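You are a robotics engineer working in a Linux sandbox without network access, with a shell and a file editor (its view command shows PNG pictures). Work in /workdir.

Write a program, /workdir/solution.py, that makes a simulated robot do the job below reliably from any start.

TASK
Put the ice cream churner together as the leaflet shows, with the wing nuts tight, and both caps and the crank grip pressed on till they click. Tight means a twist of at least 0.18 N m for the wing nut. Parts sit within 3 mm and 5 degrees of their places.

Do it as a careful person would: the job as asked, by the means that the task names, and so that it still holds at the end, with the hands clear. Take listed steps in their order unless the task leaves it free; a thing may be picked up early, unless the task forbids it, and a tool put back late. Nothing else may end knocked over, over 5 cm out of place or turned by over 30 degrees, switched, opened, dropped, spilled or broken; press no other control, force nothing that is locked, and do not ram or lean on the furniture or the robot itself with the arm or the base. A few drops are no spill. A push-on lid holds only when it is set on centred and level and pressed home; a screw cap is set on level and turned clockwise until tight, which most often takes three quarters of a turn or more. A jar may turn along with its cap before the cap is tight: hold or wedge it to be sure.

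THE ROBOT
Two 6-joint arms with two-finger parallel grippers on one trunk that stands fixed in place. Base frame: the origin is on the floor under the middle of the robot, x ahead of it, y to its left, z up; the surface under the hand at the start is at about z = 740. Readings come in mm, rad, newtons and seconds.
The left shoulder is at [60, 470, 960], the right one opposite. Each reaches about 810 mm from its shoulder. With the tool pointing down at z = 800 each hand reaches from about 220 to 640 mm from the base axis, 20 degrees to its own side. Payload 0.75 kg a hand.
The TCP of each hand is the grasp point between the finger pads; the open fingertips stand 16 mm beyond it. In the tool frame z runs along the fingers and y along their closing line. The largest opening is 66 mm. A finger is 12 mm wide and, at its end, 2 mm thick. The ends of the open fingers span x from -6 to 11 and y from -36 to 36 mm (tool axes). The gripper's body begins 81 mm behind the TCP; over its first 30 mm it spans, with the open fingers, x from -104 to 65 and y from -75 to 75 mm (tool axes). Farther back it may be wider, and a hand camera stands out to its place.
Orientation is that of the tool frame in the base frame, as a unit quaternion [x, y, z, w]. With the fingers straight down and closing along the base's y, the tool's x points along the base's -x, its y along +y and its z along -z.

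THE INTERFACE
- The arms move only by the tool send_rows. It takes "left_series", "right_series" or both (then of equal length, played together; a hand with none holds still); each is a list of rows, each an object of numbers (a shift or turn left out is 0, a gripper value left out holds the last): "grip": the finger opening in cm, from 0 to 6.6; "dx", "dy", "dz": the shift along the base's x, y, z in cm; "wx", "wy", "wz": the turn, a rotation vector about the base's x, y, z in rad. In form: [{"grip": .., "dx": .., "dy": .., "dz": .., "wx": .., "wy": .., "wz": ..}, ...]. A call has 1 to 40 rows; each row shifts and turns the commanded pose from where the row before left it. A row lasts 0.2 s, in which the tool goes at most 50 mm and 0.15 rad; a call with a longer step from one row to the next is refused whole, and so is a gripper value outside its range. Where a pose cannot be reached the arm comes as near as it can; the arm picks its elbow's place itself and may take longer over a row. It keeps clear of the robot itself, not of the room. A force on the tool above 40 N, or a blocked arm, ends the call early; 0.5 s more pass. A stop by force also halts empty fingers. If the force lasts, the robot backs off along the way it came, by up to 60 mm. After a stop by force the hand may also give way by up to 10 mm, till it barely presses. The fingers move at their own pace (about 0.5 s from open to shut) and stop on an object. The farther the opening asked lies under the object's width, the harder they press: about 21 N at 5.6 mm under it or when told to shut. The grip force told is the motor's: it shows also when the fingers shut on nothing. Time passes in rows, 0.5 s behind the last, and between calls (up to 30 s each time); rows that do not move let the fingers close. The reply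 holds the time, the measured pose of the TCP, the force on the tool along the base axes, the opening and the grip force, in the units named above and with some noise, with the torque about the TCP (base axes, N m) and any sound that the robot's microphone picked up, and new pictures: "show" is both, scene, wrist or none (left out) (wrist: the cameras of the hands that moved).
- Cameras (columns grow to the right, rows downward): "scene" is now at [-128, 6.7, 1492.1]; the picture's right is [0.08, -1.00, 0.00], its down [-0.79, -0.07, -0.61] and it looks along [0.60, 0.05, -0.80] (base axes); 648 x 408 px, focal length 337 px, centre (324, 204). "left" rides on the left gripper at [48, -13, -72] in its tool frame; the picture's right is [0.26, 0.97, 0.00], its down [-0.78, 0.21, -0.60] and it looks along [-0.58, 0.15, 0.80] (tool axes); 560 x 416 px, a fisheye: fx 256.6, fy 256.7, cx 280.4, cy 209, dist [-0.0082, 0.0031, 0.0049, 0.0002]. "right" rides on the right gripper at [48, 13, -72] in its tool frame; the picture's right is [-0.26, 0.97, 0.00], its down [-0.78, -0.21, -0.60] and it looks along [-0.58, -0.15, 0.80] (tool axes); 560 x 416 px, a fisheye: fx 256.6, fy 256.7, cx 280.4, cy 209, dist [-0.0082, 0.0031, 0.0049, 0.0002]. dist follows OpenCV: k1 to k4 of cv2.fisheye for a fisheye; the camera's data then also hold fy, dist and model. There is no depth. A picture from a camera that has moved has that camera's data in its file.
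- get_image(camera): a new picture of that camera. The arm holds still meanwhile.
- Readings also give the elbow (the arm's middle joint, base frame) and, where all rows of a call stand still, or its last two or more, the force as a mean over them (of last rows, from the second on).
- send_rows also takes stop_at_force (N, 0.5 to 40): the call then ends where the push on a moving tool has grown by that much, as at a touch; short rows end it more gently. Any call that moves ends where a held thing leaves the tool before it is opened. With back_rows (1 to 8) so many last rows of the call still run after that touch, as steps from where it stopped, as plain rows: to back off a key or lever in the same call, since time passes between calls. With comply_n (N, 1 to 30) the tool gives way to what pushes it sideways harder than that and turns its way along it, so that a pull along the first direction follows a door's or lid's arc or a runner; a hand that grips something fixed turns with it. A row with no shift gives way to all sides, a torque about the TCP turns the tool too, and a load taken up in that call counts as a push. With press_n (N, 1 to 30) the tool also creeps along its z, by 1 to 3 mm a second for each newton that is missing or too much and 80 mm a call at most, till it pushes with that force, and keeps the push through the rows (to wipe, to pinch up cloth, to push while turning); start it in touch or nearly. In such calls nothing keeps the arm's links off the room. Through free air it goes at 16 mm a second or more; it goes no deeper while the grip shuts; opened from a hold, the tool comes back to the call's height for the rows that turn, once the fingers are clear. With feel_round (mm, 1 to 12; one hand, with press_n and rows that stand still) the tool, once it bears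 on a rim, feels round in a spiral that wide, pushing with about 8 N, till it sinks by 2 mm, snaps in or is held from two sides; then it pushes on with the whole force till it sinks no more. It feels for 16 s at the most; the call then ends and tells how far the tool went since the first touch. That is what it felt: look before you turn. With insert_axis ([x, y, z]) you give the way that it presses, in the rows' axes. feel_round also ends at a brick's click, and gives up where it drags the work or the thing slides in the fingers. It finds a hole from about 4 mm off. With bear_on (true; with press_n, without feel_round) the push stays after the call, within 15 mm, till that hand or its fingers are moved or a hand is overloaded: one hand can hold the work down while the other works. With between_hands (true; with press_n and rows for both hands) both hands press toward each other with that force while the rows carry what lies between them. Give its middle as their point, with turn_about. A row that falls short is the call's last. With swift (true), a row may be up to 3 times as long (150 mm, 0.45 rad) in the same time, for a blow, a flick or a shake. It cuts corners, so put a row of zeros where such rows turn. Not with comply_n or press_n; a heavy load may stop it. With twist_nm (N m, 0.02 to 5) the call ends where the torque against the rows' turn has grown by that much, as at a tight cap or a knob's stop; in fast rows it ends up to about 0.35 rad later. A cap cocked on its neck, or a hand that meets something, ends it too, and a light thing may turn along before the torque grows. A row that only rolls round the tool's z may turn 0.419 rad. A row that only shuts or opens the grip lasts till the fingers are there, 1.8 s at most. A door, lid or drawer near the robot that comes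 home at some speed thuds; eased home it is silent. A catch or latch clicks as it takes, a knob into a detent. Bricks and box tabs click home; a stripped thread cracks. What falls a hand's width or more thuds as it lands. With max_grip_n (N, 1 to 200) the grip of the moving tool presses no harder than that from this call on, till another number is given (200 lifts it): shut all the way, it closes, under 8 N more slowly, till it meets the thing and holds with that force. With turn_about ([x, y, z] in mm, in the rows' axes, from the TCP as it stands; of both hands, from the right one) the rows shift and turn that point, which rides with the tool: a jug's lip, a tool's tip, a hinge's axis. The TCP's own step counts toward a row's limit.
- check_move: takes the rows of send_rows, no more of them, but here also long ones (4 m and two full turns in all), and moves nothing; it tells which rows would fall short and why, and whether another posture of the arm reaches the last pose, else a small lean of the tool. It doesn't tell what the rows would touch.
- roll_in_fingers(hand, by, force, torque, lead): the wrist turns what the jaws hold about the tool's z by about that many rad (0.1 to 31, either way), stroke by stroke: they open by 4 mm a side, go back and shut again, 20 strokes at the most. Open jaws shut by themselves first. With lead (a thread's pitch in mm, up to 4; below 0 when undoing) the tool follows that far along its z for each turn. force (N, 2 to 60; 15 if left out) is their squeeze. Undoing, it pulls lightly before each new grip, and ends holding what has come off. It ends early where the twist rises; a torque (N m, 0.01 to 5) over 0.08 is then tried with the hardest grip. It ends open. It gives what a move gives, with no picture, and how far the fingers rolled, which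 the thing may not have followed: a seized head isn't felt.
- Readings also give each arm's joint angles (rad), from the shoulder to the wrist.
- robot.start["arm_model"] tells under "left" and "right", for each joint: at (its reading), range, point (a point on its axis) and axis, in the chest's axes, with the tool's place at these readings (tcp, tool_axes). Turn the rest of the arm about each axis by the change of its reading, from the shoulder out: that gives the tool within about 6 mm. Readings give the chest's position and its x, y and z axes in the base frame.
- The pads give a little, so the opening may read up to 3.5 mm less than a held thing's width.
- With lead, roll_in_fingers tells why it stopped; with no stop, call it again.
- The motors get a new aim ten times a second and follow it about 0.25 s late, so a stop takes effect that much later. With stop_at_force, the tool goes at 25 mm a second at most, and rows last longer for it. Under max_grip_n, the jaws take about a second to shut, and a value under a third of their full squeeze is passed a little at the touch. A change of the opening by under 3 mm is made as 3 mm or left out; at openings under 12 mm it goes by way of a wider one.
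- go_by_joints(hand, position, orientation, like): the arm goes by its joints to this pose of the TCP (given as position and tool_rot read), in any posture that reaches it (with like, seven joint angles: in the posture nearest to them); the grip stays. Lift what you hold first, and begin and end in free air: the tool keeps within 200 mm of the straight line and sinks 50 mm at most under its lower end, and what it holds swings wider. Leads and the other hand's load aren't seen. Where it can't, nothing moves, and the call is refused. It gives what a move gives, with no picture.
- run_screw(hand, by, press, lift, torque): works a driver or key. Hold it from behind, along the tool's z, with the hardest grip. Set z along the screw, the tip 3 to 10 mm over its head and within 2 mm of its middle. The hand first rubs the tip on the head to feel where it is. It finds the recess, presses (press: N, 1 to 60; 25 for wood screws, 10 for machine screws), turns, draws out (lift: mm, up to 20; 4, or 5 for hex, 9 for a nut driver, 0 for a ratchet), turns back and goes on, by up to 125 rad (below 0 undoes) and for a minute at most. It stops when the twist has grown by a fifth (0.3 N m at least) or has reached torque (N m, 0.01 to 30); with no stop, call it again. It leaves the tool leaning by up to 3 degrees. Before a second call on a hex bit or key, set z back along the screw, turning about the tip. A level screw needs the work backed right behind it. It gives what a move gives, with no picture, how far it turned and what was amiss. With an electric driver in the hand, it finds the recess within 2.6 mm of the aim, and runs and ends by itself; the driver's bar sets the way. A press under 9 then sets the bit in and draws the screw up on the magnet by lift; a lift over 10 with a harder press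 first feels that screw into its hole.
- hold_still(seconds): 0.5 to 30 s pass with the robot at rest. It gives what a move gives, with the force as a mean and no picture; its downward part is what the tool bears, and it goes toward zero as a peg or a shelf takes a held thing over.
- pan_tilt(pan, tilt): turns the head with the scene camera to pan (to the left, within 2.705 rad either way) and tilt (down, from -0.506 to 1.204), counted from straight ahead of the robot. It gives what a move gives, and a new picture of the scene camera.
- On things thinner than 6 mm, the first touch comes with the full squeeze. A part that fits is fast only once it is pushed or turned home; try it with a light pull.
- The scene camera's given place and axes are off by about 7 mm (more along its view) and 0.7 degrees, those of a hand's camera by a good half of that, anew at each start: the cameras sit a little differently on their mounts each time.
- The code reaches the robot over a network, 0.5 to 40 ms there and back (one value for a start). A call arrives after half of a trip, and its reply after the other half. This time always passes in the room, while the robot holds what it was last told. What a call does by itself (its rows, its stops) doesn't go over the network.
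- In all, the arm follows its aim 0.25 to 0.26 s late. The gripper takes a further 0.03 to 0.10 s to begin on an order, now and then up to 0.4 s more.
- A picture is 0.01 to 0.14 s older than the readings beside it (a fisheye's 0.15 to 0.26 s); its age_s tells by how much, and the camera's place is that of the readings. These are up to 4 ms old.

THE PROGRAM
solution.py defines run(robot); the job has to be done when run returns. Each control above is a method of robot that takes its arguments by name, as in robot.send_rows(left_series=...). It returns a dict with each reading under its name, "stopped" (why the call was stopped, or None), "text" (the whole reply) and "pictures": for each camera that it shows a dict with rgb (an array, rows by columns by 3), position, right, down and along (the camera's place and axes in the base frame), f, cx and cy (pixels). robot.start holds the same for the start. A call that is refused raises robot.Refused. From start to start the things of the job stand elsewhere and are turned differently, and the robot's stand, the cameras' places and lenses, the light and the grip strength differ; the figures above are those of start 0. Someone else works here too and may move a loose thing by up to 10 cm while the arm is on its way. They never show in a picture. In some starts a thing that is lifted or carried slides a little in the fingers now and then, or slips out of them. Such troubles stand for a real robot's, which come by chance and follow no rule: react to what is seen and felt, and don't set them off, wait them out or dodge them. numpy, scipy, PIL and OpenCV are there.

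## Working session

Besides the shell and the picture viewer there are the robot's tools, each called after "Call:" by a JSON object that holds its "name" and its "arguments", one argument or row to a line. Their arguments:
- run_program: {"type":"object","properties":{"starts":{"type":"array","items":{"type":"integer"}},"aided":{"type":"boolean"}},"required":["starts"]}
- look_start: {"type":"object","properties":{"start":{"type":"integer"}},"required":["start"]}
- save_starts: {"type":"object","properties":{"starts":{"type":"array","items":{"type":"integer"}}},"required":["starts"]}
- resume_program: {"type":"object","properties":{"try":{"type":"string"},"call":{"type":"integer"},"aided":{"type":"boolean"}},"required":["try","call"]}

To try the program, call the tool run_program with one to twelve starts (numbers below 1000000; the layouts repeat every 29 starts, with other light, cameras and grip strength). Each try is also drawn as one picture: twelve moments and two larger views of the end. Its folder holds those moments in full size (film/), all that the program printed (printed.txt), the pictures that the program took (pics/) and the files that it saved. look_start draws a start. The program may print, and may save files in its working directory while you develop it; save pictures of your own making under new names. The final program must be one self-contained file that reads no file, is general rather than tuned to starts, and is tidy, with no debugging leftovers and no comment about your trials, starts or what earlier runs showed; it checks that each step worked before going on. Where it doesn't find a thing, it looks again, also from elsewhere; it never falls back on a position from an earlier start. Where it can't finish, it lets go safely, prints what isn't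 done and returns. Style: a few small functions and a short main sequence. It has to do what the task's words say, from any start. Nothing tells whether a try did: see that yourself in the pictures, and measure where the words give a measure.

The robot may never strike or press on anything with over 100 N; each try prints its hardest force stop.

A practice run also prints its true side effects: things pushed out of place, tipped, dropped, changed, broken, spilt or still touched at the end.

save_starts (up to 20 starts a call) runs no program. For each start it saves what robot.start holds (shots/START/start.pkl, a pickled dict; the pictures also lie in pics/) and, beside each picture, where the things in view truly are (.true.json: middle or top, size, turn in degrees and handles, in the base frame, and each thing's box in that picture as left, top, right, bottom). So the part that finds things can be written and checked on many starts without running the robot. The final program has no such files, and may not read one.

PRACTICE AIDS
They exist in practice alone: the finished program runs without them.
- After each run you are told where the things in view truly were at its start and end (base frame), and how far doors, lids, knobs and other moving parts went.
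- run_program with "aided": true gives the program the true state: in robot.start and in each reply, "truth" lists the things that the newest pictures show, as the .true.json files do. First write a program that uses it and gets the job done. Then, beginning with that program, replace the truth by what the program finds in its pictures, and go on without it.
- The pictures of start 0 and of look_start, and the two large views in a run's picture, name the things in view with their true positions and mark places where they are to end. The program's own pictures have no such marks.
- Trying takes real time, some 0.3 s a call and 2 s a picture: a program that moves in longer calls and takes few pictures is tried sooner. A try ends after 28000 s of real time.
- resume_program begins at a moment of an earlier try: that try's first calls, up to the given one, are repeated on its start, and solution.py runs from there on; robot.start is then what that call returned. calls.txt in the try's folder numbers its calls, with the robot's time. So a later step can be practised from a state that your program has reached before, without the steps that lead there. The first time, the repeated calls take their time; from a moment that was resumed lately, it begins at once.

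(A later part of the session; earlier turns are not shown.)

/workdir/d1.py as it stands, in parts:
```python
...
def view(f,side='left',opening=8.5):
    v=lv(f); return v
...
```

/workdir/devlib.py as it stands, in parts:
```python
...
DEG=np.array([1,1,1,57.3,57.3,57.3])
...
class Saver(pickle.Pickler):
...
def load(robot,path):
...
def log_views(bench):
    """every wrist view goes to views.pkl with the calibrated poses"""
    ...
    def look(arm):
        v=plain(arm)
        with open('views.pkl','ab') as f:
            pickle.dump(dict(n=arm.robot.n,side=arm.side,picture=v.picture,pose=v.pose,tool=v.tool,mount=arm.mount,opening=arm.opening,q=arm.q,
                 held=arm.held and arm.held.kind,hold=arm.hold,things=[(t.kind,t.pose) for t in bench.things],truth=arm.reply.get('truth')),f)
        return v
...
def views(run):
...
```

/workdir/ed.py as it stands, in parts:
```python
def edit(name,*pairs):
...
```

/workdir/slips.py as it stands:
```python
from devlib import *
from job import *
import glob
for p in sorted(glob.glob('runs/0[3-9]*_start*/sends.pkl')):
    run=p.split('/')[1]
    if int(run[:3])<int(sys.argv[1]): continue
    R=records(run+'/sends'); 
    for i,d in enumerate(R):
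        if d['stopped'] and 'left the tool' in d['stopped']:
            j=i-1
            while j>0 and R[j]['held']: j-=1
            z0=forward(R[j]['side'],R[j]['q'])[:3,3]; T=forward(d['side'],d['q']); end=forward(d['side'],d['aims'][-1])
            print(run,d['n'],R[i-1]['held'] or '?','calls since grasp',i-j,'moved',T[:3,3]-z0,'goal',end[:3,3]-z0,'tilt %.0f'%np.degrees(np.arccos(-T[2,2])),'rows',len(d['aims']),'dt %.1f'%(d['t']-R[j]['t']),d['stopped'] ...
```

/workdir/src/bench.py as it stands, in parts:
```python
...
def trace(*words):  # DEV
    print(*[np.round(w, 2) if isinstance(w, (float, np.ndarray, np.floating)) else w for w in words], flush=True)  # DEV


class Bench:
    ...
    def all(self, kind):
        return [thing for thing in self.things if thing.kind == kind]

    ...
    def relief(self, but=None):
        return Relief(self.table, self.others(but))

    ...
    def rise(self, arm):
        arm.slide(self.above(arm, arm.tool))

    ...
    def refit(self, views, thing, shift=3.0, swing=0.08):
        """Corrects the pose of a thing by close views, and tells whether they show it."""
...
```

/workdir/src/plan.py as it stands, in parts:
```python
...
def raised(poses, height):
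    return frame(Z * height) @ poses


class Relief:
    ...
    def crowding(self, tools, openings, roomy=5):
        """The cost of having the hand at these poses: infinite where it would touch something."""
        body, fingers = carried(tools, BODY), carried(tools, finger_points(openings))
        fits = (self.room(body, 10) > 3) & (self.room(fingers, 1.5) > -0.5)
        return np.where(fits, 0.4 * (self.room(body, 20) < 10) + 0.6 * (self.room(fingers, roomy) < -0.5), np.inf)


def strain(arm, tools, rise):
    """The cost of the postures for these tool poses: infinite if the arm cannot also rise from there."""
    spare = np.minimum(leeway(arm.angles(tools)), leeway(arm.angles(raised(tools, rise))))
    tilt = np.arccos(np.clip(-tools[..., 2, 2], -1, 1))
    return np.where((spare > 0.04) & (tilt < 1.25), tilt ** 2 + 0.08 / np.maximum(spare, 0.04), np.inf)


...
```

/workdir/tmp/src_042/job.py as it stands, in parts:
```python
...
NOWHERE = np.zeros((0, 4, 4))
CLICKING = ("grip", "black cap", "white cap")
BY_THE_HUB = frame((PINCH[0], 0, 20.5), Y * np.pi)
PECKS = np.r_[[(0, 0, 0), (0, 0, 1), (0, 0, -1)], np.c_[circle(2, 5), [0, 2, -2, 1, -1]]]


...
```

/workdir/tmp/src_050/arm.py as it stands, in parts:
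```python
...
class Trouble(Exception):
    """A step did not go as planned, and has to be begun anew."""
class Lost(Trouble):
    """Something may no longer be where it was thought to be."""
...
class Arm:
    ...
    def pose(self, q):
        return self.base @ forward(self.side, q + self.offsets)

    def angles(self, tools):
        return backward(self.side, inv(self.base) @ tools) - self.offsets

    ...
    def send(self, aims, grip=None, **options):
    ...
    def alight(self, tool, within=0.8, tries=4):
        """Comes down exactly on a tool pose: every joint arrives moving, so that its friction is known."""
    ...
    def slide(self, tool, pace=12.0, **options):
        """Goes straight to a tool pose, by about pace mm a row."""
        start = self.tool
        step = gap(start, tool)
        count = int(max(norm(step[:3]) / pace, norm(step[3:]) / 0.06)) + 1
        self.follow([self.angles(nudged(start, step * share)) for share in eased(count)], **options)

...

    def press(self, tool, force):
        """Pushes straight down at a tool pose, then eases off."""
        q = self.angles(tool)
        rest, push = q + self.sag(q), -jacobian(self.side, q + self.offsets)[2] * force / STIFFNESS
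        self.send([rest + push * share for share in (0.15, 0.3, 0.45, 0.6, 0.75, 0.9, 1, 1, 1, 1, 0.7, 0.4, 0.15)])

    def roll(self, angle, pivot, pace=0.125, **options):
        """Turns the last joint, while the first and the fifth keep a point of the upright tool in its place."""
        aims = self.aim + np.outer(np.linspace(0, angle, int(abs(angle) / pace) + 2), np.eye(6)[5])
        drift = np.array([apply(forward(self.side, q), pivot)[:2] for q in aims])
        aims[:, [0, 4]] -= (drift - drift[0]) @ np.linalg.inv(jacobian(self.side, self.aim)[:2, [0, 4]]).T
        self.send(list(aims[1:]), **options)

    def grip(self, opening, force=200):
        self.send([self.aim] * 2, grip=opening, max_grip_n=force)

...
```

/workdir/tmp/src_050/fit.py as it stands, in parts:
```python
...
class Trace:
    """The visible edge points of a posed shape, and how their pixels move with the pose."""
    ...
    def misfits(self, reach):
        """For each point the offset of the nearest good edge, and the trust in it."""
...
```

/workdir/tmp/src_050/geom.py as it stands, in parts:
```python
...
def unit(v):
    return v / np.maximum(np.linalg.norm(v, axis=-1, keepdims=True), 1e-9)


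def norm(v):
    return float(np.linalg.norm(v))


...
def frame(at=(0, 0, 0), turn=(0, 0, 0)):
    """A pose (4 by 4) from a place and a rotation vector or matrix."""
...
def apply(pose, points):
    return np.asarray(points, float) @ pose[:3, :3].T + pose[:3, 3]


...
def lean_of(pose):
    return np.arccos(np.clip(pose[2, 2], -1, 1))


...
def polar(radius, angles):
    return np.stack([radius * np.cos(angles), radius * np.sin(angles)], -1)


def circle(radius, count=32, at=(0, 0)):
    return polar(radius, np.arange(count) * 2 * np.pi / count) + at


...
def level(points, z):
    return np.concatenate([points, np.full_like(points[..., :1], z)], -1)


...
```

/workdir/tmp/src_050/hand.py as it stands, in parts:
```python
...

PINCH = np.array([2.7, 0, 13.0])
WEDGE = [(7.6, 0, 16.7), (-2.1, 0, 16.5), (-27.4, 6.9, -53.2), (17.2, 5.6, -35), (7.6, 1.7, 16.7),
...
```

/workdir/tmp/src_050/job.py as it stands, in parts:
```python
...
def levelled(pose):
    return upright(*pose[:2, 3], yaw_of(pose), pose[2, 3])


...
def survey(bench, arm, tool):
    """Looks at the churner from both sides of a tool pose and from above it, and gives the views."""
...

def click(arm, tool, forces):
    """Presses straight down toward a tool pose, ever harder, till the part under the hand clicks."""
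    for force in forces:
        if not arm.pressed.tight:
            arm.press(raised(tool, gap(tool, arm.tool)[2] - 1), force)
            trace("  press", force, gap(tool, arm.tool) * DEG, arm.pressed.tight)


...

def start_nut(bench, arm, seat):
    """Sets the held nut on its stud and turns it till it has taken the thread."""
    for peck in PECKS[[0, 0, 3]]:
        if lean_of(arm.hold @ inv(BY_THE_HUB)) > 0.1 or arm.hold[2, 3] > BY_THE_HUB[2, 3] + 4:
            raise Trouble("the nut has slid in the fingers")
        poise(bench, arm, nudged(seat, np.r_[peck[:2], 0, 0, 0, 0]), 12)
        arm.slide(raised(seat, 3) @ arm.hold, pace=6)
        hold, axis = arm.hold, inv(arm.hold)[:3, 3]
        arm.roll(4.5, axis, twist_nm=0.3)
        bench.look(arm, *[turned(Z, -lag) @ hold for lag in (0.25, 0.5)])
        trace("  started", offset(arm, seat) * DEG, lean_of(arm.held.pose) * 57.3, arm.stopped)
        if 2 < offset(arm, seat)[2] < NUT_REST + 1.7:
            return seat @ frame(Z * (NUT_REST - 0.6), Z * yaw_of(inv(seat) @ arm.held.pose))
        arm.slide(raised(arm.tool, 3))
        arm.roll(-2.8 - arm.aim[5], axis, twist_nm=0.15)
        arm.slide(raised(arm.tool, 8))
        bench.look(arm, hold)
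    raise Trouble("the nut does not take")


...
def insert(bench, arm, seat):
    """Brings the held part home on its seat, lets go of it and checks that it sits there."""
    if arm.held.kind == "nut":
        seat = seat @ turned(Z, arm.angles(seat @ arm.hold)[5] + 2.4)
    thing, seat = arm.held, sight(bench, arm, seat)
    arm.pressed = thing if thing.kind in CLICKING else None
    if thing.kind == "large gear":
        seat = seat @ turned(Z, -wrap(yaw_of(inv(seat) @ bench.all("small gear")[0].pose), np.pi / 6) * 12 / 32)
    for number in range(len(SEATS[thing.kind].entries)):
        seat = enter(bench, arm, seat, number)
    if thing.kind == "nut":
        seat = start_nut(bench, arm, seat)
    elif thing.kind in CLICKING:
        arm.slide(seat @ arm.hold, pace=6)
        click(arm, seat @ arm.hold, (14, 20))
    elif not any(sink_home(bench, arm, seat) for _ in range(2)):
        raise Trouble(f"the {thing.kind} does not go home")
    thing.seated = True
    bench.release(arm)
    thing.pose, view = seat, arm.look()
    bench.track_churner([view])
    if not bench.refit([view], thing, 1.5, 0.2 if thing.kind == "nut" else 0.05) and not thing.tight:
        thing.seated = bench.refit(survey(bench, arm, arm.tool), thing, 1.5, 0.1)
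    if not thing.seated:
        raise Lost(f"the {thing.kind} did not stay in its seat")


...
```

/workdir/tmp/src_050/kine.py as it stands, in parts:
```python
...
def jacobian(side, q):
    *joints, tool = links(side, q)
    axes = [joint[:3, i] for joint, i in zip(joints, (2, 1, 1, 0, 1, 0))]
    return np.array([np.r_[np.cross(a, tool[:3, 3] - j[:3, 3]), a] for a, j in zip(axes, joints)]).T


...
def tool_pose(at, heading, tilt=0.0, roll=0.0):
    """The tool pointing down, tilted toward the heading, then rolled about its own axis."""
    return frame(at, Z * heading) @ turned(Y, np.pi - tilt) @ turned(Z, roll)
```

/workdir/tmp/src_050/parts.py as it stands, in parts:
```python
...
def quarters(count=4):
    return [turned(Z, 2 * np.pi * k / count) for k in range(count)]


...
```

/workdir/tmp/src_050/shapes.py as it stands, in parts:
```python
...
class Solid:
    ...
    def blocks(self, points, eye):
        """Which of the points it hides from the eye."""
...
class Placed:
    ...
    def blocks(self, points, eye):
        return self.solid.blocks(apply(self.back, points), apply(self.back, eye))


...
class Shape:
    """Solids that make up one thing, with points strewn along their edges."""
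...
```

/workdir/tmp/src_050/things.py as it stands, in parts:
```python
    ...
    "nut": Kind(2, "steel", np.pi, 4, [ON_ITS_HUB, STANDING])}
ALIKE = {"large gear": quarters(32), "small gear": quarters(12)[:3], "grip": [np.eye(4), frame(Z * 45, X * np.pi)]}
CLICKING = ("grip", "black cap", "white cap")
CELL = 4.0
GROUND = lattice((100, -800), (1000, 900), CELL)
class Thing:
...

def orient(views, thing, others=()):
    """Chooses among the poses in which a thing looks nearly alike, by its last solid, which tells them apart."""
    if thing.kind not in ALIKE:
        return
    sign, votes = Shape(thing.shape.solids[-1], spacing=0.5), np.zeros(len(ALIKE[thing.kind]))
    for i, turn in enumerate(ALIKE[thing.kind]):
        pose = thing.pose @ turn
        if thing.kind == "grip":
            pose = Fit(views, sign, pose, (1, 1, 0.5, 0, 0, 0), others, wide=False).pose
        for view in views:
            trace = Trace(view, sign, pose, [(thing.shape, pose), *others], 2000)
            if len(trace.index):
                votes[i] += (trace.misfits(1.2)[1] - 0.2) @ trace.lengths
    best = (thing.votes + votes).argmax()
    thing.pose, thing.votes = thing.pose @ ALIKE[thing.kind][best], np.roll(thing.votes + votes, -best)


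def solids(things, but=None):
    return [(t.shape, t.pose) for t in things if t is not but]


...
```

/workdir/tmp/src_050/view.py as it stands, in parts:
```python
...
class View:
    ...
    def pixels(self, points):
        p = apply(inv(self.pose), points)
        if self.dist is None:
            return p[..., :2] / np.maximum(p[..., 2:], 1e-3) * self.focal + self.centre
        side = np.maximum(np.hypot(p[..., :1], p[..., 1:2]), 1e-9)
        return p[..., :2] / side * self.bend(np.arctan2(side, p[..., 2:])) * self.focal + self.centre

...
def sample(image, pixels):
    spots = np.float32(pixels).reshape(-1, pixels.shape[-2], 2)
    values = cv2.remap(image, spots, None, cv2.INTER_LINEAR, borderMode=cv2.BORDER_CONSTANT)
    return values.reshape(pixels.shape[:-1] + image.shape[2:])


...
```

```bash
cd /workdir && python3 - <<'EOF'
from ed import edit
edit('arm',(('    def press(self, tool, force):','    def roll('),'''    def press(self, tool, force, rock=0):
        """Pushes straight down at a tool pose, rocks to and fro under that load if asked, then eases off."""
        q = self.angles(tool)
        loads = np.outer((0.15, 0.3, 0.45, 0.6, 0.75, 0.9, 1, 1, 1, 1, 1, 0.7, 0.4, 0.15), -force * Z)
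        sways = level(polar(rock * np.tile((0.5, 1, 1), 8), np.repeat(np.arange(8) * 2.75, 3)), -force)
        loads = np.insert(loads, 9, sways[:None if rock else 0], 0)
        self.send(list(q + self.sag(q) + loads @ jacobian(self.side, q + self.offsets)[:3] / STIFFNESS))

'''))
edit('hand',('PINCH = np.array([2.7, 0, 13.0])','PINCH, TIPS = np.array([2.7, 0, 13.0]), np.array([2.7, 0, 16.6])'))
edit('job',(('def click(arm, tool, forces):','def start_nut('),'''def click(arm, tool, *pushes):
    """Presses down toward a tool pose, push after push, till the part under the hand clicks."""
    for push in pushes:
        if not arm.pressed.tight:
            arm.press(raised(tool, gap(tool, arm.tool)[2] - 1), *push)
            trace("  press", push, gap(tool, arm.tool) * DEG, arm.pressed.tight)


def press_home(bench, thing):
    """Presses a part that sits on its pin down with the fingertips, a little apart so as to keep it level."""
    top = Z * thing.shape.points[:, 2].max()
    presses = np.array([tool_pose(top, way, tilt) @ frame(-TIPS) for tilt in (0, 0.08, 0.2) for way in AROUND])
    tools = frame(thing.pose[:3, 3]) @ presses
    costs = np.array([strain(arm, tools, 20) for arm in bench.arms]) + bench.relief(thing).crowding(tools, 6)
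    arm, way = np.unravel_index((costs + np.repeat([0, 3, 6], len(AROUND))).argmin(), costs.shape)
    arm, thing.seated = bench.arms[arm], False
    if costs.min() == np.inf or not bench.refit(survey(bench, arm, tools[way]), thing, 1, 0.1):
        raise Lost(f"the {thing.kind} is not on its pin")
    thing.pose, thing.seated, arm.pressed = levelled(thing.pose), True, thing
    tool = frame(thing.pose[:3, 3]) @ presses[way]
    arm.grip(6)
    arm.slide(raised(tool, 16))
    arm.alight(raised(tool, 4), 0.6)
    arm.slide(tool, pace=6)
    click(arm, tool, (20,), (28,), (24, 9), (35,), (30, 11))
    bench.rise(arm)
    arm.grip(OPEN)
    if not thing.tight:
        raise Trouble(f"the {thing.kind} does not click")


'''),('click(arm, seat @ arm.hold, (14, 20))','click(arm, seat @ arm.hold, (14,), (20,))'))
EOF
cat > solution.py <<'EOF'
import sys; sys.path.insert(0,'/workdir')
from devlib import *
import job
from job import *
def tr(robot,tag=''):
    r=robot.get_image(camera='right')
    T=r['truth']['things'] if isinstance(r['truth'],dict) else r['truth']
    print(tag,[(t['name'][:7],t['centre'],t['yaw'],t['tilt'],t['foot_top_z']) for t in T if any(k in t['name'] for k in ('white','tub'))])
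def run(robot):
    r,bench=load(robot,'052_start50/m1113'); log_views(bench)
    thing=bench.all('white cap')[0]
    plain=Arm.press
    def press(arm,*a):
        tr(r,'before'); plain(arm,*a); print(arm.opening); tr(r,'after'); arm.look()
    Arm.press=press
    press_home(bench,thing); tr(r,'end')
EOF
```

```text
(no output)
```

Call:
{"name": "resume_program", "arguments": {
  "try": "052_start50",
  "call": 1113,
  "aided": true
}}

```text
start 50: the program ran to its end; ended at 2780 s after 22 calls; force stops 0; side effects: none; picture: runs/055_start50/film.png
truly, at the start (base frame, mm): churn tub middle [433.0, 73.0, 823.0], turned -168.0 degrees; cold pack middle [684.0, 144.0, 789.0], turned -157.0 degrees; cold pack middle [431.0, 366.0, 789.0], turned 167.0 degrees; cold pack middle [527.0, 389.0, 789.0], turned -100.0 degrees; cold pack middle [627.0, 40.0, 789.0], turned -43.0 degrees; churn can middle [641.0, 505.0, 797.0], turned -158.0 degrees; churn dasher middle [523.0, 295.0, 826.0], turned -117.0 degrees; churn lid middle [332.0, 324.0, 753.0], turned 176.0 degrees; churn bridge middle [625.0, -231.0, 774.0], turned 119.0 degrees; small gear middle [449.0, -433.0, 750.0], turned 33.0 degrees; large gear middle [413.0, -172.0, 754.0], turned 33.0 degrees; wing nut middle [541.0, -77.0, 746.0], turned 146.0 degrees; wing nut middle [373.0, -61.0, 746.0], turned -31.0 degrees; black axle cap middle [555.0, -404.0, 748.0], turned 112.0 degrees; wooden crank grip middle [619.0, -59.0, 749.0], turned -163.0 degrees
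truly, at the end (base frame, mm): churn tub middle [354.0, -88.0, 823.0], turned 150.0 degrees; cold pack middle [304.0, -102.0, 801.0], turned -165.0 degrees; cold pack middle [341.0, -38.0, 801.0], turned 105.0 degrees; cold pack middle [404.0, -74.0, 801.0], turned 16.0 degrees; cold pack middle [369.0, -137.0, 801.0], turned -72.0 degrees; churn can middle [355.0, -88.0, 809.0], turned 118.0 degrees; churn lid middle [354.0, -88.0, 874.0], turned -9.0 degrees; churn bridge middle [368.0, -65.0, 908.0], turned 150.0 degrees; small gear middle [354.0, -87.0, 907.0], turned -27.0 degrees; large gear middle [383.0, -40.0, 912.0], turned 148.0 degrees; wing nut middle [433.0, -133.0, 907.0], turned 116.0 degrees; wing nut middle [276.0, -44.0, 907.0], turned 1.0 degrees; white shaft cap middle [354.0, -87.0, 927.0], turned -54.0 degrees; black axle cap middle [382.0, -39.0, 926.0], turned -101.0 degrees; wooden crank grip middle [358.0, -24.0, 928.0], turned -164.0 degrees; wooden rest middle [598.0, -281.0, 747.0], turned -100.0 degrees
  churner 0.45 [-0.74  0.91 -0.05 -0.01  0.    0.05] 2
  see 1120 white cap 0.55 [-0.81  1.21  0.84 -0.49 -0.97  0.01]
before [('churn t', [354.0, -88.0, 823.0], 150.0, 0, [740.0, 906.0]), ('white s', [354.0, -87.0, 928.0], -53.0, 0, [920.0, 936.0])]
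5.3
after [('churn t', [354.0, -88.0, 823.0], 150.0, 0, [740.0, 906.0]), ('white s', [354.0, -88.0, 928.0], -54.0, 0, [920.0, 936.0])]
  press (20,) [ 0.59 -0.93  0.83 -0.3  -0.14 -0.07] False
before [('churn t', [354.0, -88.0, 823.0], 150.0, 0, [740.0, 906.0]), ('white s', [354.0, -88.0, 928.0], -54.0, 0, [920.0, 936.0])]
  HEARD 1130  snap
5.3
after [('churn t', [354.0, -88.0, 823.0], 150.0, 0, [740.0, 906.0]), ('white s', [355.0, -87.0, 927.0], -53.0, 0, [919.0, 935.0])]
  press (28,) [ 1.02 -0.55 -0.57 -0.26 -0.24 -0.06] True
end [('churn t', [354.0, -88.0, 823.0], 150.0, 0, [740.0, 906.0]), ('white s', [354.0, -87.0, 927.0], -54.0, 0, [919.0, 935.0])]
```

```bash
cd /workdir && cat $(ls -d runs/* | tail -1)/printed.txt
```

```text
  churner 0.45 [-0.74  0.91 -0.05 -0.01  0.    0.05] 2
  see 1120 white cap 0.55 [-0.81  1.21  0.84 -0.49 -0.97  0.01]
before [('churn t', [354.0, -88.0, 823.0], 150.0, 0, [740.0, 906.0]), ('white s', [354.0, -87.0, 928.0], -53.0, 0, [920.0, 936.0])]
5.3
after [('churn t', [354.0, -88.0, 823.0], 150.0, 0, [740.0, 906.0]), ('white s', [354.0, -88.0, 928.0], -54.0, 0, [920.0, 936.0])]
  press (20,) [ 0.59 -0.93  0.83 -0.3  -0.14 -0.07] False
before [('churn t', [354.0, -88.0, 823.0], 150.0, 0, [740.0, 906.0]), ('white s', [354.0, -88.0, 928.0], -54.0, 0, [920.0, 936.0])]
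  HEARD 1130  snap
5.3
after [('churn t', [354.0, -88.0, 823.0], 150.0, 0, [740.0, 906.0]), ('white s', [355.0, -87.0, 927.0], -53.0, 0, [919.0, 935.0])]
  press (28,) [ 1.02 -0.55 -0.57 -0.26 -0.24 -0.06] True
end [('churn t', [354.0, -88.0, 823.0], 150.0, 0, [740.0, 906.0]), ('white s', [354.0, -87.0, 927.0], -54.0, 0, [919.0, 935.0])]
```

```bash
cd /workdir && python3 - <<'EOF'
s=open('solution.py').read()
s=s.replace("    press_home(bench,thing)","    lev=job.levelled; job.levelled=lambda p: frame((-1.5,-4.5,0))@lev(p)\n    press_home(bench,thing)")
open('solution.py','w').write(s)
EOF
```

```text
(no output)
```

Call:
{"name": "resume_program", "arguments": {
  "try": "052_start50",
  "call": 1113,
  "aided": true
}}

```text
start 50: the program ran to its end; ended at 2782 s after 23 calls; force stops 0; side effects: none; picture: runs/056_start50/film.png
truly, at the start (base frame, mm): churn tub middle [433.0, 73.0, 823.0], turned -168.0 degrees; cold pack middle [684.0, 144.0, 789.0], turned -157.0 degrees; cold pack middle [431.0, 366.0, 789.0], turned 167.0 degrees; cold pack middle [527.0, 389.0, 789.0], turned -100.0 degrees; cold pack middle [627.0, 40.0, 789.0], turned -43.0 degrees; churn can middle [641.0, 505.0, 797.0], turned -158.0 degrees; churn dasher middle [523.0, 295.0, 826.0], turned -117.0 degrees; churn lid middle [332.0, 324.0, 753.0], turned 176.0 degrees; churn bridge middle [625.0, -231.0, 774.0], turned 119.0 degrees; small gear middle [449.0, -433.0, 750.0], turned 33.0 degrees; large gear middle [413.0, -172.0, 754.0], turned 33.0 degrees; wing nut middle [541.0, -77.0, 746.0], turned 146.0 degrees; wing nut middle [373.0, -61.0, 746.0], turned -31.0 degrees; black axle cap middle [555.0, -404.0, 748.0], turned 112.0 degrees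; wooden crank grip middle [619.0, -59.0, 749.0], turned -163.0 degrees
truly, at the end (base frame, mm): churn tub middle [354.0, -88.0, 823.0], turned 150.0 degrees; cold pack middle [304.0, -102.0, 801.0], turned -165.0 degrees; cold pack middle [341.0, -38.0, 801.0], turned 105.0 degrees; cold pack middle [404.0, -74.0, 801.0], turned 16.0 degrees; cold pack middle [369.0, -137.0, 801.0], turned -72.0 degrees; churn can middle [355.0, -88.0, 809.0], turned 118.0 degrees; churn lid middle [354.0, -88.0, 874.0], turned -9.0 degrees; churn bridge middle [368.0, -65.0, 908.0], turned 150.0 degrees; small gear middle [355.0, -87.0, 907.0], turned -26.0 degrees; large gear middle [383.0, -40.0, 912.0], turned 148.0 degrees; wing nut middle [433.0, -133.0, 907.0], turned 116.0 degrees; wing nut middle [276.0, -44.0, 907.0], turned 1.0 degrees; white shaft cap middle [355.0, -87.0, 927.0], turned -54.0 degrees; black axle cap middle [382.0, -39.0, 926.0], turned -101.0 degrees; wooden crank grip middle [358.0, -24.0, 928.0], turned -164.0 degrees; wooden rest middle [598.0, -281.0, 747.0], turned -100.0 degrees
  churner 0.47 [-0.75  0.68  0.09 -0.01 -0.   -0.04] 2
  see 1120 white cap 0.55 [-0.8   1.03  1.03 -0.5  -0.73  0.01]
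before [('churn t', [354.0, -88.0, 823.0], 150.0, 0, [740.0, 906.0]), ('white s', [354.0, -87.0, 928.0], -53.0, 0, [920.0, 936.0])]
5.3
after [('churn t', [354.0, -88.0, 823.0], 150.0, 0, [740.0, 906.0]), ('white s', [354.0, -87.0, 928.0], -54.0, 0, [920.0, 936.0])]
  press (20,) [ 0.29  0.16  0.44 -0.09 -0.06  0.03] False
before [('churn t', [354.0, -88.0, 823.0], 150.0, 0, [740.0, 906.0]), ('white s', [354.0, -87.0, 928.0], -54.0, 0, [920.0, 936.0])]
  HEARD 1131  snap
5.3
after [('churn t', [354.0, -88.0, 823.0], 150.0, 0, [740.0, 906.0]), ('white s', [354.0, -88.0, 927.0], -54.0, 0, [919.0, 935.0])]
  press (28,) [-0.4  -0.52 -0.46 -0.25  0.09  0.03] True
end [('churn t', [354.0, -88.0, 823.0], 150.0, 0, [740.0, 906.0]), ('white s', [355.0, -87.0, 927.0], -54.0, 0, [919.0, 935.0])]
```

```bash
cd /workdir && python3 - <<'EOF'
s=open('solution.py').read()
s=s.replace("    lev=job.levelled; job.levelled=lambda p: frame((-1.5,-4.5,0))@lev(p)\n","""    def click(arm,tool,*pushes):
        for push in ((24,9),(30,11)):
            arm.press(raised(tool, gap(tool, arm.tool)[2] - 1), *push); print(push,gap(tool, arm.tool) * DEG,arm.pressed.tight)
    job.click=click
""")
open('solution.py','w').write(s)
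EOF
```

```text
(no output)
```

Call:
{"name": "resume_program", "arguments": {
  "try": "052_start50",
  "call": 1113,
  "aided": true
}}

```text
start 50: the program ran to its end; ended at 2799 s after 27 calls; force stops 0; side effects: none; picture: runs/057_start50/film.png
truly, at the start (base frame, mm): churn tub middle [433.0, 73.0, 823.0], turned -168.0 degrees; cold pack middle [684.0, 144.0, 789.0], turned -157.0 degrees; cold pack middle [431.0, 366.0, 789.0], turned 167.0 degrees; cold pack middle [527.0, 389.0, 789.0], turned -100.0 degrees; cold pack middle [627.0, 40.0, 789.0], turned -43.0 degrees; churn can middle [641.0, 505.0, 797.0], turned -158.0 degrees; churn dasher middle [523.0, 295.0, 826.0], turned -117.0 degrees; churn lid middle [332.0, 324.0, 753.0], turned 176.0 degrees; churn bridge middle [625.0, -231.0, 774.0], turned 119.0 degrees; small gear middle [449.0, -433.0, 750.0], turned 33.0 degrees; large gear middle [413.0, -172.0, 754.0], turned 33.0 degrees; wing nut middle [541.0, -77.0, 746.0], turned 146.0 degrees; wing nut middle [373.0, -61.0, 746.0], turned -31.0 degrees; black axle cap middle [555.0, -404.0, 748.0], turned 112.0 degrees; wooden crank grip middle [619.0, -59.0, 749.0], turned -163.0 degrees
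truly, at the end (base frame, mm): churn tub middle [354.0, -88.0, 823.0], turned 150.0 degrees; cold pack middle [304.0, -102.0, 801.0], turned -165.0 degrees; cold pack middle [341.0, -38.0, 801.0], turned 105.0 degrees; cold pack middle [404.0, -74.0, 801.0], turned 16.0 degrees; cold pack middle [369.0, -137.0, 801.0], turned -72.0 degrees; churn can middle [355.0, -88.0, 809.0], turned 119.0 degrees; churn lid middle [355.0, -88.0, 874.0], turned -9.0 degrees; churn bridge middle [368.0, -65.0, 908.0], turned 150.0 degrees; small gear middle [355.0, -88.0, 907.0], turned -26.0 degrees; large gear middle [383.0, -40.0, 912.0], turned 148.0 degrees; wing nut middle [433.0, -133.0, 907.0], turned 116.0 degrees; wing nut middle [276.0, -44.0, 907.0], turned 1.0 degrees; white shaft cap middle [355.0, -88.0, 927.0], turned -54.0 degrees; black axle cap middle [382.0, -39.0, 926.0], turned -101.0 degrees; wooden crank grip middle [358.0, -25.0, 928.0], turned -164.0 degrees; wooden rest middle [598.0, -281.0, 747.0], turned -100.0 degrees
  churner 0.45 [-0.76  1.03 -0.17 -0.02 -0.01  0.04] 2
  see 1120 white cap 0.56 [-0.81  1.17  0.83 -0.77 -0.73  0.01]
before [('churn t', [354.0, -88.0, 823.0], 150.0, 0, [740.0, 906.0]), ('white s', [355.0, -87.0, 928.0], -54.0, 0, [920.0, 936.0])]
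5.4
after [('churn t', [354.0, -88.0, 823.0], 150.0, 0, [740.0, 906.0]), ('white s', [354.0, -88.0, 927.0], -54.0, 0, [919.0, 935.0])]
(24, 9) [-0.49 -0.28 -0.17 -0.11 -0.03  0.05] True
before [('churn t', [354.0, -88.0, 823.0], 150.0, 0, [740.0, 906.0]), ('white s', [354.0, -88.0, 927.0], -54.0, 0, [919.0, 935.0])]
5.4
after [('churn t', [354.0, -88.0, 823.0], 150.0, 0, [740.0, 906.0]), ('white s', [355.0, -88.0, 927.0], -54.0, 0, [919.0, 935.0])]
(30, 11) [-0.2  -0.68 -0.26 -0.1  -0.11 -0.07] True
end [('churn t', [354.0, -88.0, 823.0], 150.0, 0, [740.0, 906.0]), ('white s', [355.0, -88.0, 927.0], -54.0, 0, [919.0, 935.0])]
```

```bash
cd /workdir && export OMP_NUM_THREADS=1 OPENBLAS_NUM_THREADS=1 && python3 slips.py 37 | cut -c1-170
```

```text
046_start5 130 ? calls since grasp 1 moved [-0.81 -0.39  0.41] goal [ 5.15 -1.96 11.2 ] tilt 18 rows 2 dt 1.5 stopped in row 2 (left hand): the held thing left the tool; 
049_start10 230 ? calls since grasp 1 moved [-2.62  3.53 54.61] goal [  1.7    9.47 112.99] tilt 21 rows 15 dt 2.1 stopped in row 6 (left hand): the held thing left the t
050_start10 302 ? calls since grasp 1 moved [  4.85  70.59 100.  ] goal [  8.09  67.21 115.8 ] tilt 2 rows 18 dt 4.2 stopped in row 17 (left hand): the held thing left th
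052_start47 165 pack calls since grasp 3 moved [-19.4    8.62  89.59] goal [-104.14 -381.46  124.61] tilt 8 rows 48 dt 4.6 stopped in row 4 (left hand): the held thing le
052_start49 875 large gear calls since grasp 3 moved [-0.22 39.7  40.33] goal [-191.87  329.83  210.27] tilt 3 rows 40 dt 5.2 stopped in row 8 (right hand): the held thin
052_start50 489 bridge calls since grasp 3 moved [-23.9   22.11  91.71] goal [-278.62  226.65  199.38] tilt 13 rows 29 dt 5.2 stopped in row 8 (right hand): the held thin
052_start51 217 pack calls since grasp 3 moved [-11.99   9.79  69.31] goal [-179.27 -349.17  182.67] tilt 9 rows 46 dt 4.2 stopped in row 6 (left hand): the held thing le
052_start51 362 ? calls since grasp 1 moved [-15.17   6.07  65.68] goal [-28.35  13.36 107.15] tilt 9 rows 16 dt 2.4 stopped in row 7 (left hand): the held thing left the
```

```bash
cd /workdir && export OMP_NUM_THREADS=1 OPENBLAS_NUM_THREADS=1 && ls runs/*/sends.pkl | head -30; for r in runs/037* runs/04[0-2]* runs/052*; do grep -B12 "left the tool" $r/printed.txt | grep -E "^carry|left the tool|hub|stub" | awk -v r=$r '/left the tool/{print r, p, "|", $0; next}{p=$0}' | cut -c1-130; done
```

```text
runs/021_start5/sends.pkl
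runs/022_start5/sends.pkl
runs/023_start5/sends.pkl
runs/024_start5/sends.pkl
runs/025_start5/sends.pkl
runs/026_start5/sends.pkl
runs/028_start5/sends.pkl
runs/029_start5/sends.pkl
runs/030_start0/sends.pkl
runs/030_start1/sends.pkl
runs/030_start2/sends.pkl
runs/030_start3/sends.pkl
runs/031_start2/sends.pkl
runs/032_start5/sends.pkl
runs/033_start5/sends.pkl
runs/034_start5/sends.pkl
runs/035_start5/sends.pkl
runs/036_start5/sends.pkl
runs/037_start0/sends.pkl
runs/037_start1/sends.pkl
runs/037_start2/sends.pkl
runs/037_start9/sends.pkl
runs/038_start2/sends.pkl
runs/039_start2/sends.pkl
runs/040_start32/sends.pkl
runs/040_start35/sends.pkl
runs/040_start36/sends.pkl
runs/041_start32/sends.pkl
runs/041_start37/sends.pkl
runs/041_start39/sends.pkl
runs/037_start1  | Trying again: stopped in row 7 (right hand): the held thing left the tool; the commanded pose is now the measur
runs/037_start2 carry 661 nut right 0.23 [ 420.17 -307.87  913.6 ] | Trying again: stopped in row 5 (right hand): the held thing l
runs/037_start2 carry 710 nut right 0.23 [ 413.82 -308.05  913.24] | Trying again: stopped in row 4 (right hand): the held thing l
runs/037_start2 carry 760 nut right 0.23 [ 413.54 -308.68  913.39] | Trying again: stopped in row 5 (right hand): the held thing l
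runs/037_start2 carry 810 nut right 0.23 [ 409.05 -309.75  913.81] | Trying again: stopped in row 5 (right hand): the held thing l
runs/040_start32 carry 114 pack left 0.23 [369.97 140.62 788.8 ] | Trying again: stopped in row 5 (left hand): the held thing left
runs/040_start32 carry 169 pack left 0.23 [368.84 144.1  788.62] | Trying again: stopped in row 5 (left hand): the held thing left
runs/040_start32 carry 560 nut right 8.92 [ 317.66 -252.04  746.28] | Trying again: stopped in row 5 (right hand): the held thing 
runs/040_start35 carry 203 pack left 0.23 [446.05 223.54 789.5 ] | Trying again: stopped in row 4 (left hand): the held thing left
runs/040_start35 carry 532 pack left 0.23 [529.35 480.83 789.5 ] | stopped in row 21 (left hand): the held thing left the tool; th
runs/041_start32 carry 39 pack left 28.34 [265.4  31.8 789.5] | Trying again: stopped in row 5 (left hand): the held thing left th
runs/041_start32 carry 193 pack left 0.33 [569.47 492.67 789.5 ] | Trying again: stopped in row 5 (left hand): the held thing left
runs/041_start32 carry 395 lid left 0.32 [299.56 242.95 753.  ] | stopped in row 18 (left hand): the held thing left the tool; the
runs/041_start32 carry 395 lid left 0.32 [299.56 242.95 753.  ] | Trying again: stopped in row 18 (left hand): the held thing left
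runs/041_start32 carry 527 bridge right 0.96 [ 543.18 -266.25  766.7 ] | Trying again: stopped in row 6 (right hand): the held thi
runs/041_start41  | Trying again: stopped in row 4 (left hand): the held thing left the tool; the commanded pose is now the measur
runs/042_start37 carry 636 nut right 9.8 [ 529.32 -437.51  746.16] | Trying again: stopped in row 24 (right hand): the held thing 
runs/042_start41 carry 327 lid left 0.31 [273.68 139.25 753.  ] | Trying again: stopped in row 5 (left hand): the held thing left 
runs/042_start42 carry 222 pack left 6.08 [556.98 456.42 789.5 ] | Trying again: stopped in row 7 (left hand): the held thing left
runs/042_start43 carry 462 nut right 9.06 [ 428.41 -375.43  746.16] | Trying again: stopped in row 5 (right hand): the held thing 
runs/052_start47 carry 152 pack left 1.1 [388.02 328.27 789.5 ] | Trying again: stopped in row 4 (left hand): the held thing left 
runs/052_start49 carry 862 large gear right 0.25 [ 492.69 -493.69  753.86] | Trying again: stopped in row 8 (right hand): the held
runs/052_start50 carry 475 bridge right 0.58 [ 627.28 -228.64  773.28] | Trying again: stopped in row 8 (right hand): the held thi
runs/052_start51 carry 204 pack left 0.73 [392.21 262.88 788.87] | Trying again: stopped in row 6 (left hand): the held thing left
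runs/052_start51   stub 361 8.9 [ 2.73  0.75 -5.28] 32.7 | Trying again: stopped in row 7 (left hand): the held thing left the too
```

```bash
cd /workdir && export OMP_NUM_THREADS=1 OPENBLAS_NUM_THREADS=1 && python3 - <<'EOF'
from ed import edit
edit('things',
(('ALIKE = {','CELL = 4.0'),'''CLICKING = ("grip", "black cap", "white cap")
ALIKE = {"large gear": quarters(32), "small gear": quarters(12)[:3], "pack": [STANDING, frame(Z * 96, X * np.pi)],
         **{kind: [STANDING, frame(2 * SHAPES[kind].middle, X * np.pi)] for kind in CLICKING}}
'''),
(('def orient(','def solids('),'''def edge_votes(view, thing, pose, others):
    """How much a view speaks for a pose, by the edges of the thing's last solid."""
    trace = Trace(view, Shape(thing.shape.solids[-1], spacing=0.5), pose, [(thing.shape, pose), *others], 2000)
    return (trace.misfits(1.2)[1] - 0.2) @ trace.lengths if len(trace.index) else 0


def hole_votes(view, thing, pose, others):
    """How much a view speaks for a pose of the grip or a cap, by the dark hole that only its foot has."""
    eye, (radius, _, length) = view.pose[:3, 3], thing.shape.points.max(0)
    end = length * (apply(inv(pose), eye)[2] > 0)
    points = apply(pose, level(np.r_[circle(1.6, 8), circle(0.62 * radius, 12)], end))
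    shown = sample(view.clear, view.pixels(points)) > 0
    for shape, place in others:
        shown &= ~shape.blocks(apply(inv(place), points), apply(inv(place), eye))
    facing = unit(eye - points[0]) @ pose[:3, 2] * (1 if end else -1)
    if facing < 0.35 or not shown[:8].all() or shown[8:].sum() < 4:
        return 0
    tones = sample(view.tone, view.pixels(points)).mean(1)
    darkness = 1 - np.median(tones[:8]) / np.median(tones[8:][shown[8:]])
    return np.clip(darkness - 0.08, -0.08, 0.16) * (-1 if end else 1) * facing * (500 / norm(eye - points[0])) ** 2


def orient(views, thing, others=()):
    """Chooses among the poses in which a thing looks nearly alike, by all the views of it so far."""
    if thing.kind in ALIKE and (thing.kind != "pack" or lean_of(thing.pose) > 0.7):
        vote, poses = hole_votes if thing.kind in CLICKING else edge_votes, thing.pose @ ALIKE[thing.kind]
        votes = thing.votes + np.array([sum(vote(view, thing, pose, others) for view in views) for pose in poses])
        thing.pose, thing.votes = poses[votes.argmax()], np.roll(votes, -votes.argmax())


'''))
EOF
cat > o1.py <<'EOF'
from devlib import *
from job import *
kind=sys.argv[1]
for run in sys.argv[2:]:
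    try: V=views(run)
    except FileNotFoundError: continue
    out=[]
    for n,v in V.items():
        G=[p for k,p in v.things if k==kind and (kind!='pack' or lean_of(p)>0.7)]
        if not G: continue
        p=v.tool@inv(v.hold) if v.held==kind and kind!='pack' else min(G,key=lambda p:norm(p[:3,3]-v.pose[:3,3]))
        eye=apply(inv(p),v.pose[:3,3])
        if norm(eye)>280: continue
        th=Thing(kind,p)
        oth=[(SHAPES[k],q) for k,q in v.things if k!=kind and norm(q[:3,3]-p[:3,3])<250]
        f=Fit(v,th.shape,p,(2,2,2,0.05,0.05,0.05),oth)
        if f.score<0.37: continue
        p=f.pose
        vote=edge_votes if kind=='pack' else hole_votes
        a,b=[vote(v,th,p@t,oth) for t in ALIKE[kind]]
        if a or b: out.append('%d%s:%+.1f'%(n,'H' if v.held==kind else '',a-b))
    print(run,' '.join(out[:22]))
EOF
R="042_start37 042_start39 042_start41 042_start43 042_start56 052_start46 052_start48 052_start49 052_start50 052_start51"
(python3 o1.py grip $R > tmp/o_g.txt & python3 o1.py "black cap" $R > tmp/o_b.txt; wait); (python3 o1.py "white cap" $R >tmp/o_w.txt & python3 o1.py pack 042_start42 044_start5 047_start5 048_start5 049_start10 050_start10 052_start47 052_start51 > tmp/o_p.txt; wait); tail -n 20 tmp/o_?.txt
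```

```text
Still running in the background as job /tmp/bash_jobs.1000/ef8ef6f9f126 (pid 29965).
```

```bash
cd /workdir && tail -n 20 tmp/o_?.txt; cat /tmp/bash_jobs.1000/ef8ef6f9f126/stderr | tail -5
```

```text
==> tmp/o_b.txt <==
042_start37 43:+0.5 53:+0.2 60:+0.2 64:+0.7 73:+0.6 487:+0.2 696:+0.5 804:+0.6 812:+0.6 820:+0.6 828:+0.6 836:+0.6 1028:+1.6 1035:+1.8 1138:+2.2 1148H:+4.1 1150H:+3.8 1152H:+4.0 1154H:+4.1 1160H:+4.0 1168:+2.1 1181:+1.1
042_start39 873:+0.6 890:+0.9 909:+0.1 1131:+2.2 1139H:+3.3 1141H:+3.3 1143H:+3.3 1145H:+3.3 1148H:+3.3 1203:+2.2 1210H:+3.3 1212H:+3.3 1214H:+3.3 1216H:+3.3 1221H:+3.3 1277:+2.1 1285H:+3.3 1287H:+3.3 1289H:+3.3 1291H:+3.3 1295H:+3.4 1305:+2.1
042_start41 53:+0.8 123:+0.5 628:+1.6 868:+2.5 877H:+4.7 879H:+4.8 881H:+4.7 883H:+4.6 888H:+4.6 946:+2.6 953H:+4.7 955H:+4.7 957H:+4.6 959H:+4.6 964H:+4.6 967H:+4.6 1025:+1.9 1033H:+4.8 1035H:+4.8 1037H:+4.7 1039H:+4.7 1044H:+4.7
042_start43 42:+0.5 50:+0.5 865:+0.8 873:+0.9 924:+2.4 933H:+4.5 935H:+4.5 937H:+4.5 939H:+2.6 944H:+3.8 953:+2.2 965:+3.0 967:+1.5 969:+2.9 972:+3.4 980:+2.8
042_start56 53:+1.8 60:+1.8 404:+0.7 411:+0.7 414:+1.0 421:+1.1 435:+2.0 443:+2.3 626:+2.3 634:+2.7 756:+1.6 765:+1.7 846:+2.3 854H:+4.3 856H:+4.2 858H:+4.3 860H:+4.3 864H:+4.3 872:+2.3 888:+4.0 892:+5.4 896:+3.6
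052_start46 399:+0.4 407:+0.5 798:+1.1 860:+2.3 867H:+4.1 869H:+4.2 871H:+4.2 875H:+4.1 883:+2.2 896:+1.1 898:+3.1 900:+2.4 902:+2.9 910:+2.5
052_start48 72:+0.7 79:+0.7 93:+0.5 100:+0.5 241:+0.5 416:+0.5 424:+0.5 576:+0.9 583:+0.9 594:+0.9 601:+0.9 615:+1.2 622:+1.3 868:+2.2 875H:+5.1 877H:+5.1 879H:+4.2 881H:+5.1 887H:+5.1 895:+2.5 908:+0.8 910:+1.7
052_start49 51:+0.3 669:+0.4
052_start50 563:+0.3 579:+0.4 968:+1.1 976:+1.0 1062:+2.6 1070H:+5.5 1073H:+5.5 1075H:+5.6 1078H:+5.5 1086:+2.5 1099:+3.3 1103:+3.8 1105:+4.6 1113:+3.9 1115:+1.0 1119:+1.2 1138:+1.2 1140:+1.3 1144:+1.5 1147:+1.9 1154:+2.3 1157:+3.3
052_start51 1055:+0.5 1064:+0.5 1066:+0.6 1073:+0.6 1084:+1.0 1105:+2.0 1114H:+4.1 1117H:+4.0 1119H:+4.1 1121H:+4.0 1127H:+4.0 1135:+2.0 1148:+1.9 1152:+4.3 1156:+5.1 1164:+3.2

==> tmp/o_g.txt <==

==> tmp/o_p.txt <==
042_start42 648:+3.3 713:+0.5
044_start5 109:+0.6 116:+7.1 170:+2.7 186:+4.0 188:+5.9 217:+3.5 235:+3.4
047_start5 109:-2.0 117:-1.1 120:-1.6 128:+14.1 142:+1.1
048_start5 142:+0.9
049_start10 117:+6.7 124:+9.0 176H:+2.7 183:+2.2 239:+5.7 245:+2.8 274:+8.7 293:+5.0 330:+3.5 365:+3.9 367:+5.4 402:+3.4 404:+6.3 441:+3.3 478:+3.7 509:+5.4 515:+2.4 552:+5.4 589:+5.1
050_start10 274:-1.7 292:+4.1 346:+0.8 363:+2.9
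052_start47 279:-6.7 294:-6.1 309:-6.6 320:-2.5 331:-4.9 342:-2.2 353:-5.8 368:-3.0 379:-4.5 394:-6.0 408:-6.0 423:-2.9
052_start51 269H:-0.5 316:+0.7 331:-7.0 334:+1.7 349:-7.9 352:+0.4 377:+0.3 406:+3.2 421:-7.6 424:+2.8

==> tmp/o_w.txt <==
042_start37 43:+1.5 51H:+3.8 53H:+3.6 60:+2.5 76:+0.8 83:+0.8 640:+1.3 650:+1.5 696:+2.2 703:+2.8 715:+1.6 722:+1.9 874:+1.5 881:+1.5 1028:+1.2 1035:+1.3 1110:+1.0 1117:+1.2 1138:+0.3 1171:+2.2 1179H:+3.1 1181H:+3.3
042_start39 737:+0.7 880:+1.0 883:+1.4 902:+0.8 909:+0.9 1103:+0.7 1111:+0.8 1309:+2.3 1317H:+3.3 1320H:+3.3 1322H:+3.0 1324H:+3.2 1327H:+3.2 1329H:+3.3 1338:+2.4
042_start41 1061:+0.8 1069H:+4.8 1072H:+4.6 1074H:+4.7 1076H:+4.6 1080H:+4.5 1136:+0.8 1143H:+4.7 1145H:+4.6 1147H:+4.7 1149H:+4.5 1153H:+4.5 1209:+0.8 1216H:+4.9 1218H:+4.7 1220H:+4.8 1222H:+4.7 1227H:+4.6 1283:+0.9 1290H:+4.7 1293H:+4.6 1295H:+4.7
042_start43 536:+1.2 544:+1.2 691:+1.3 698:+1.3 865:+0.7 873:+0.7 956:+2.3 963H:+3.8 965H:+4.1 967H:+4.1 969H:+4.1 972H:+4.1 980:+2.8
042_start56 169:+0.6 354:-0.7 375:+0.4 382:+0.4 393:+0.4 402:+0.4 626:+0.3 647:+0.6 669:+0.6 677:+0.6 685:+0.6 693:+0.6 701:+0.6 709:+0.6 717:+0.6 725:+0.6 733:+0.6 741:+0.6 876:+2.3 886H:+3.3 888H:+3.2 890H:+3.2
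052_start46 427:+1.5 624:+0.4 834:+2.0 842:+2.5 860:+0.4 887:+2.2 894H:+3.6 896H:+3.7 898H:+3.6 900H:+3.7 902H:+3.7 910:+2.4
052_start48 43:+1.6 50:+1.8 143:+0.5 147:+0.4 182:+0.4 271:+0.5 447:+0.6 451:+0.6 454:+0.7 457:+0.6 471:+0.6 479:+0.6 487:+0.6 495:+0.6 503:+0.6 511:+0.6 519:+0.6 527:+0.7 535:+0.7 543:+0.7 552:+0.6 560:+0.7
052_start49 65:+1.3 75:+1.5 88:+2.4 95H:+3.5 98H:+3.6 106:+2.5 307:+0.5 834:+0.4 844:+0.4
052_start50 116:+0.4 134:+0.8 968:+0.6 1007:+0.7 1062:+0.6 1070:+0.7 1089:+2.7 1097H:+4.8 1099H:+4.6 1101H:+4.5 1103H:+4.5 1105H:+4.5 1113:+3.3 1115:+2.1 1117:+2.7 1119:+3.0 1134:+2.1 1136:+2.6 1138:+3.1 1147:+2.6 1154H:+4.4 1157H:+4.5
052_start51 43:+0.6 84:+2.1 92H:+3.6 94H:+3.5 101:+2.5 817:+0.4 825:+0.4 838:+1.1 846:+1.3 858:+0.7 866:+0.7 1066:+1.4 1077:+0.9 1084:+1.0 1138:+2.0 1146H:+3.0 1148H:+3.0 1150H:+3.0 1152H:+2.7 1156H:+2.6 1164:+2.3
```

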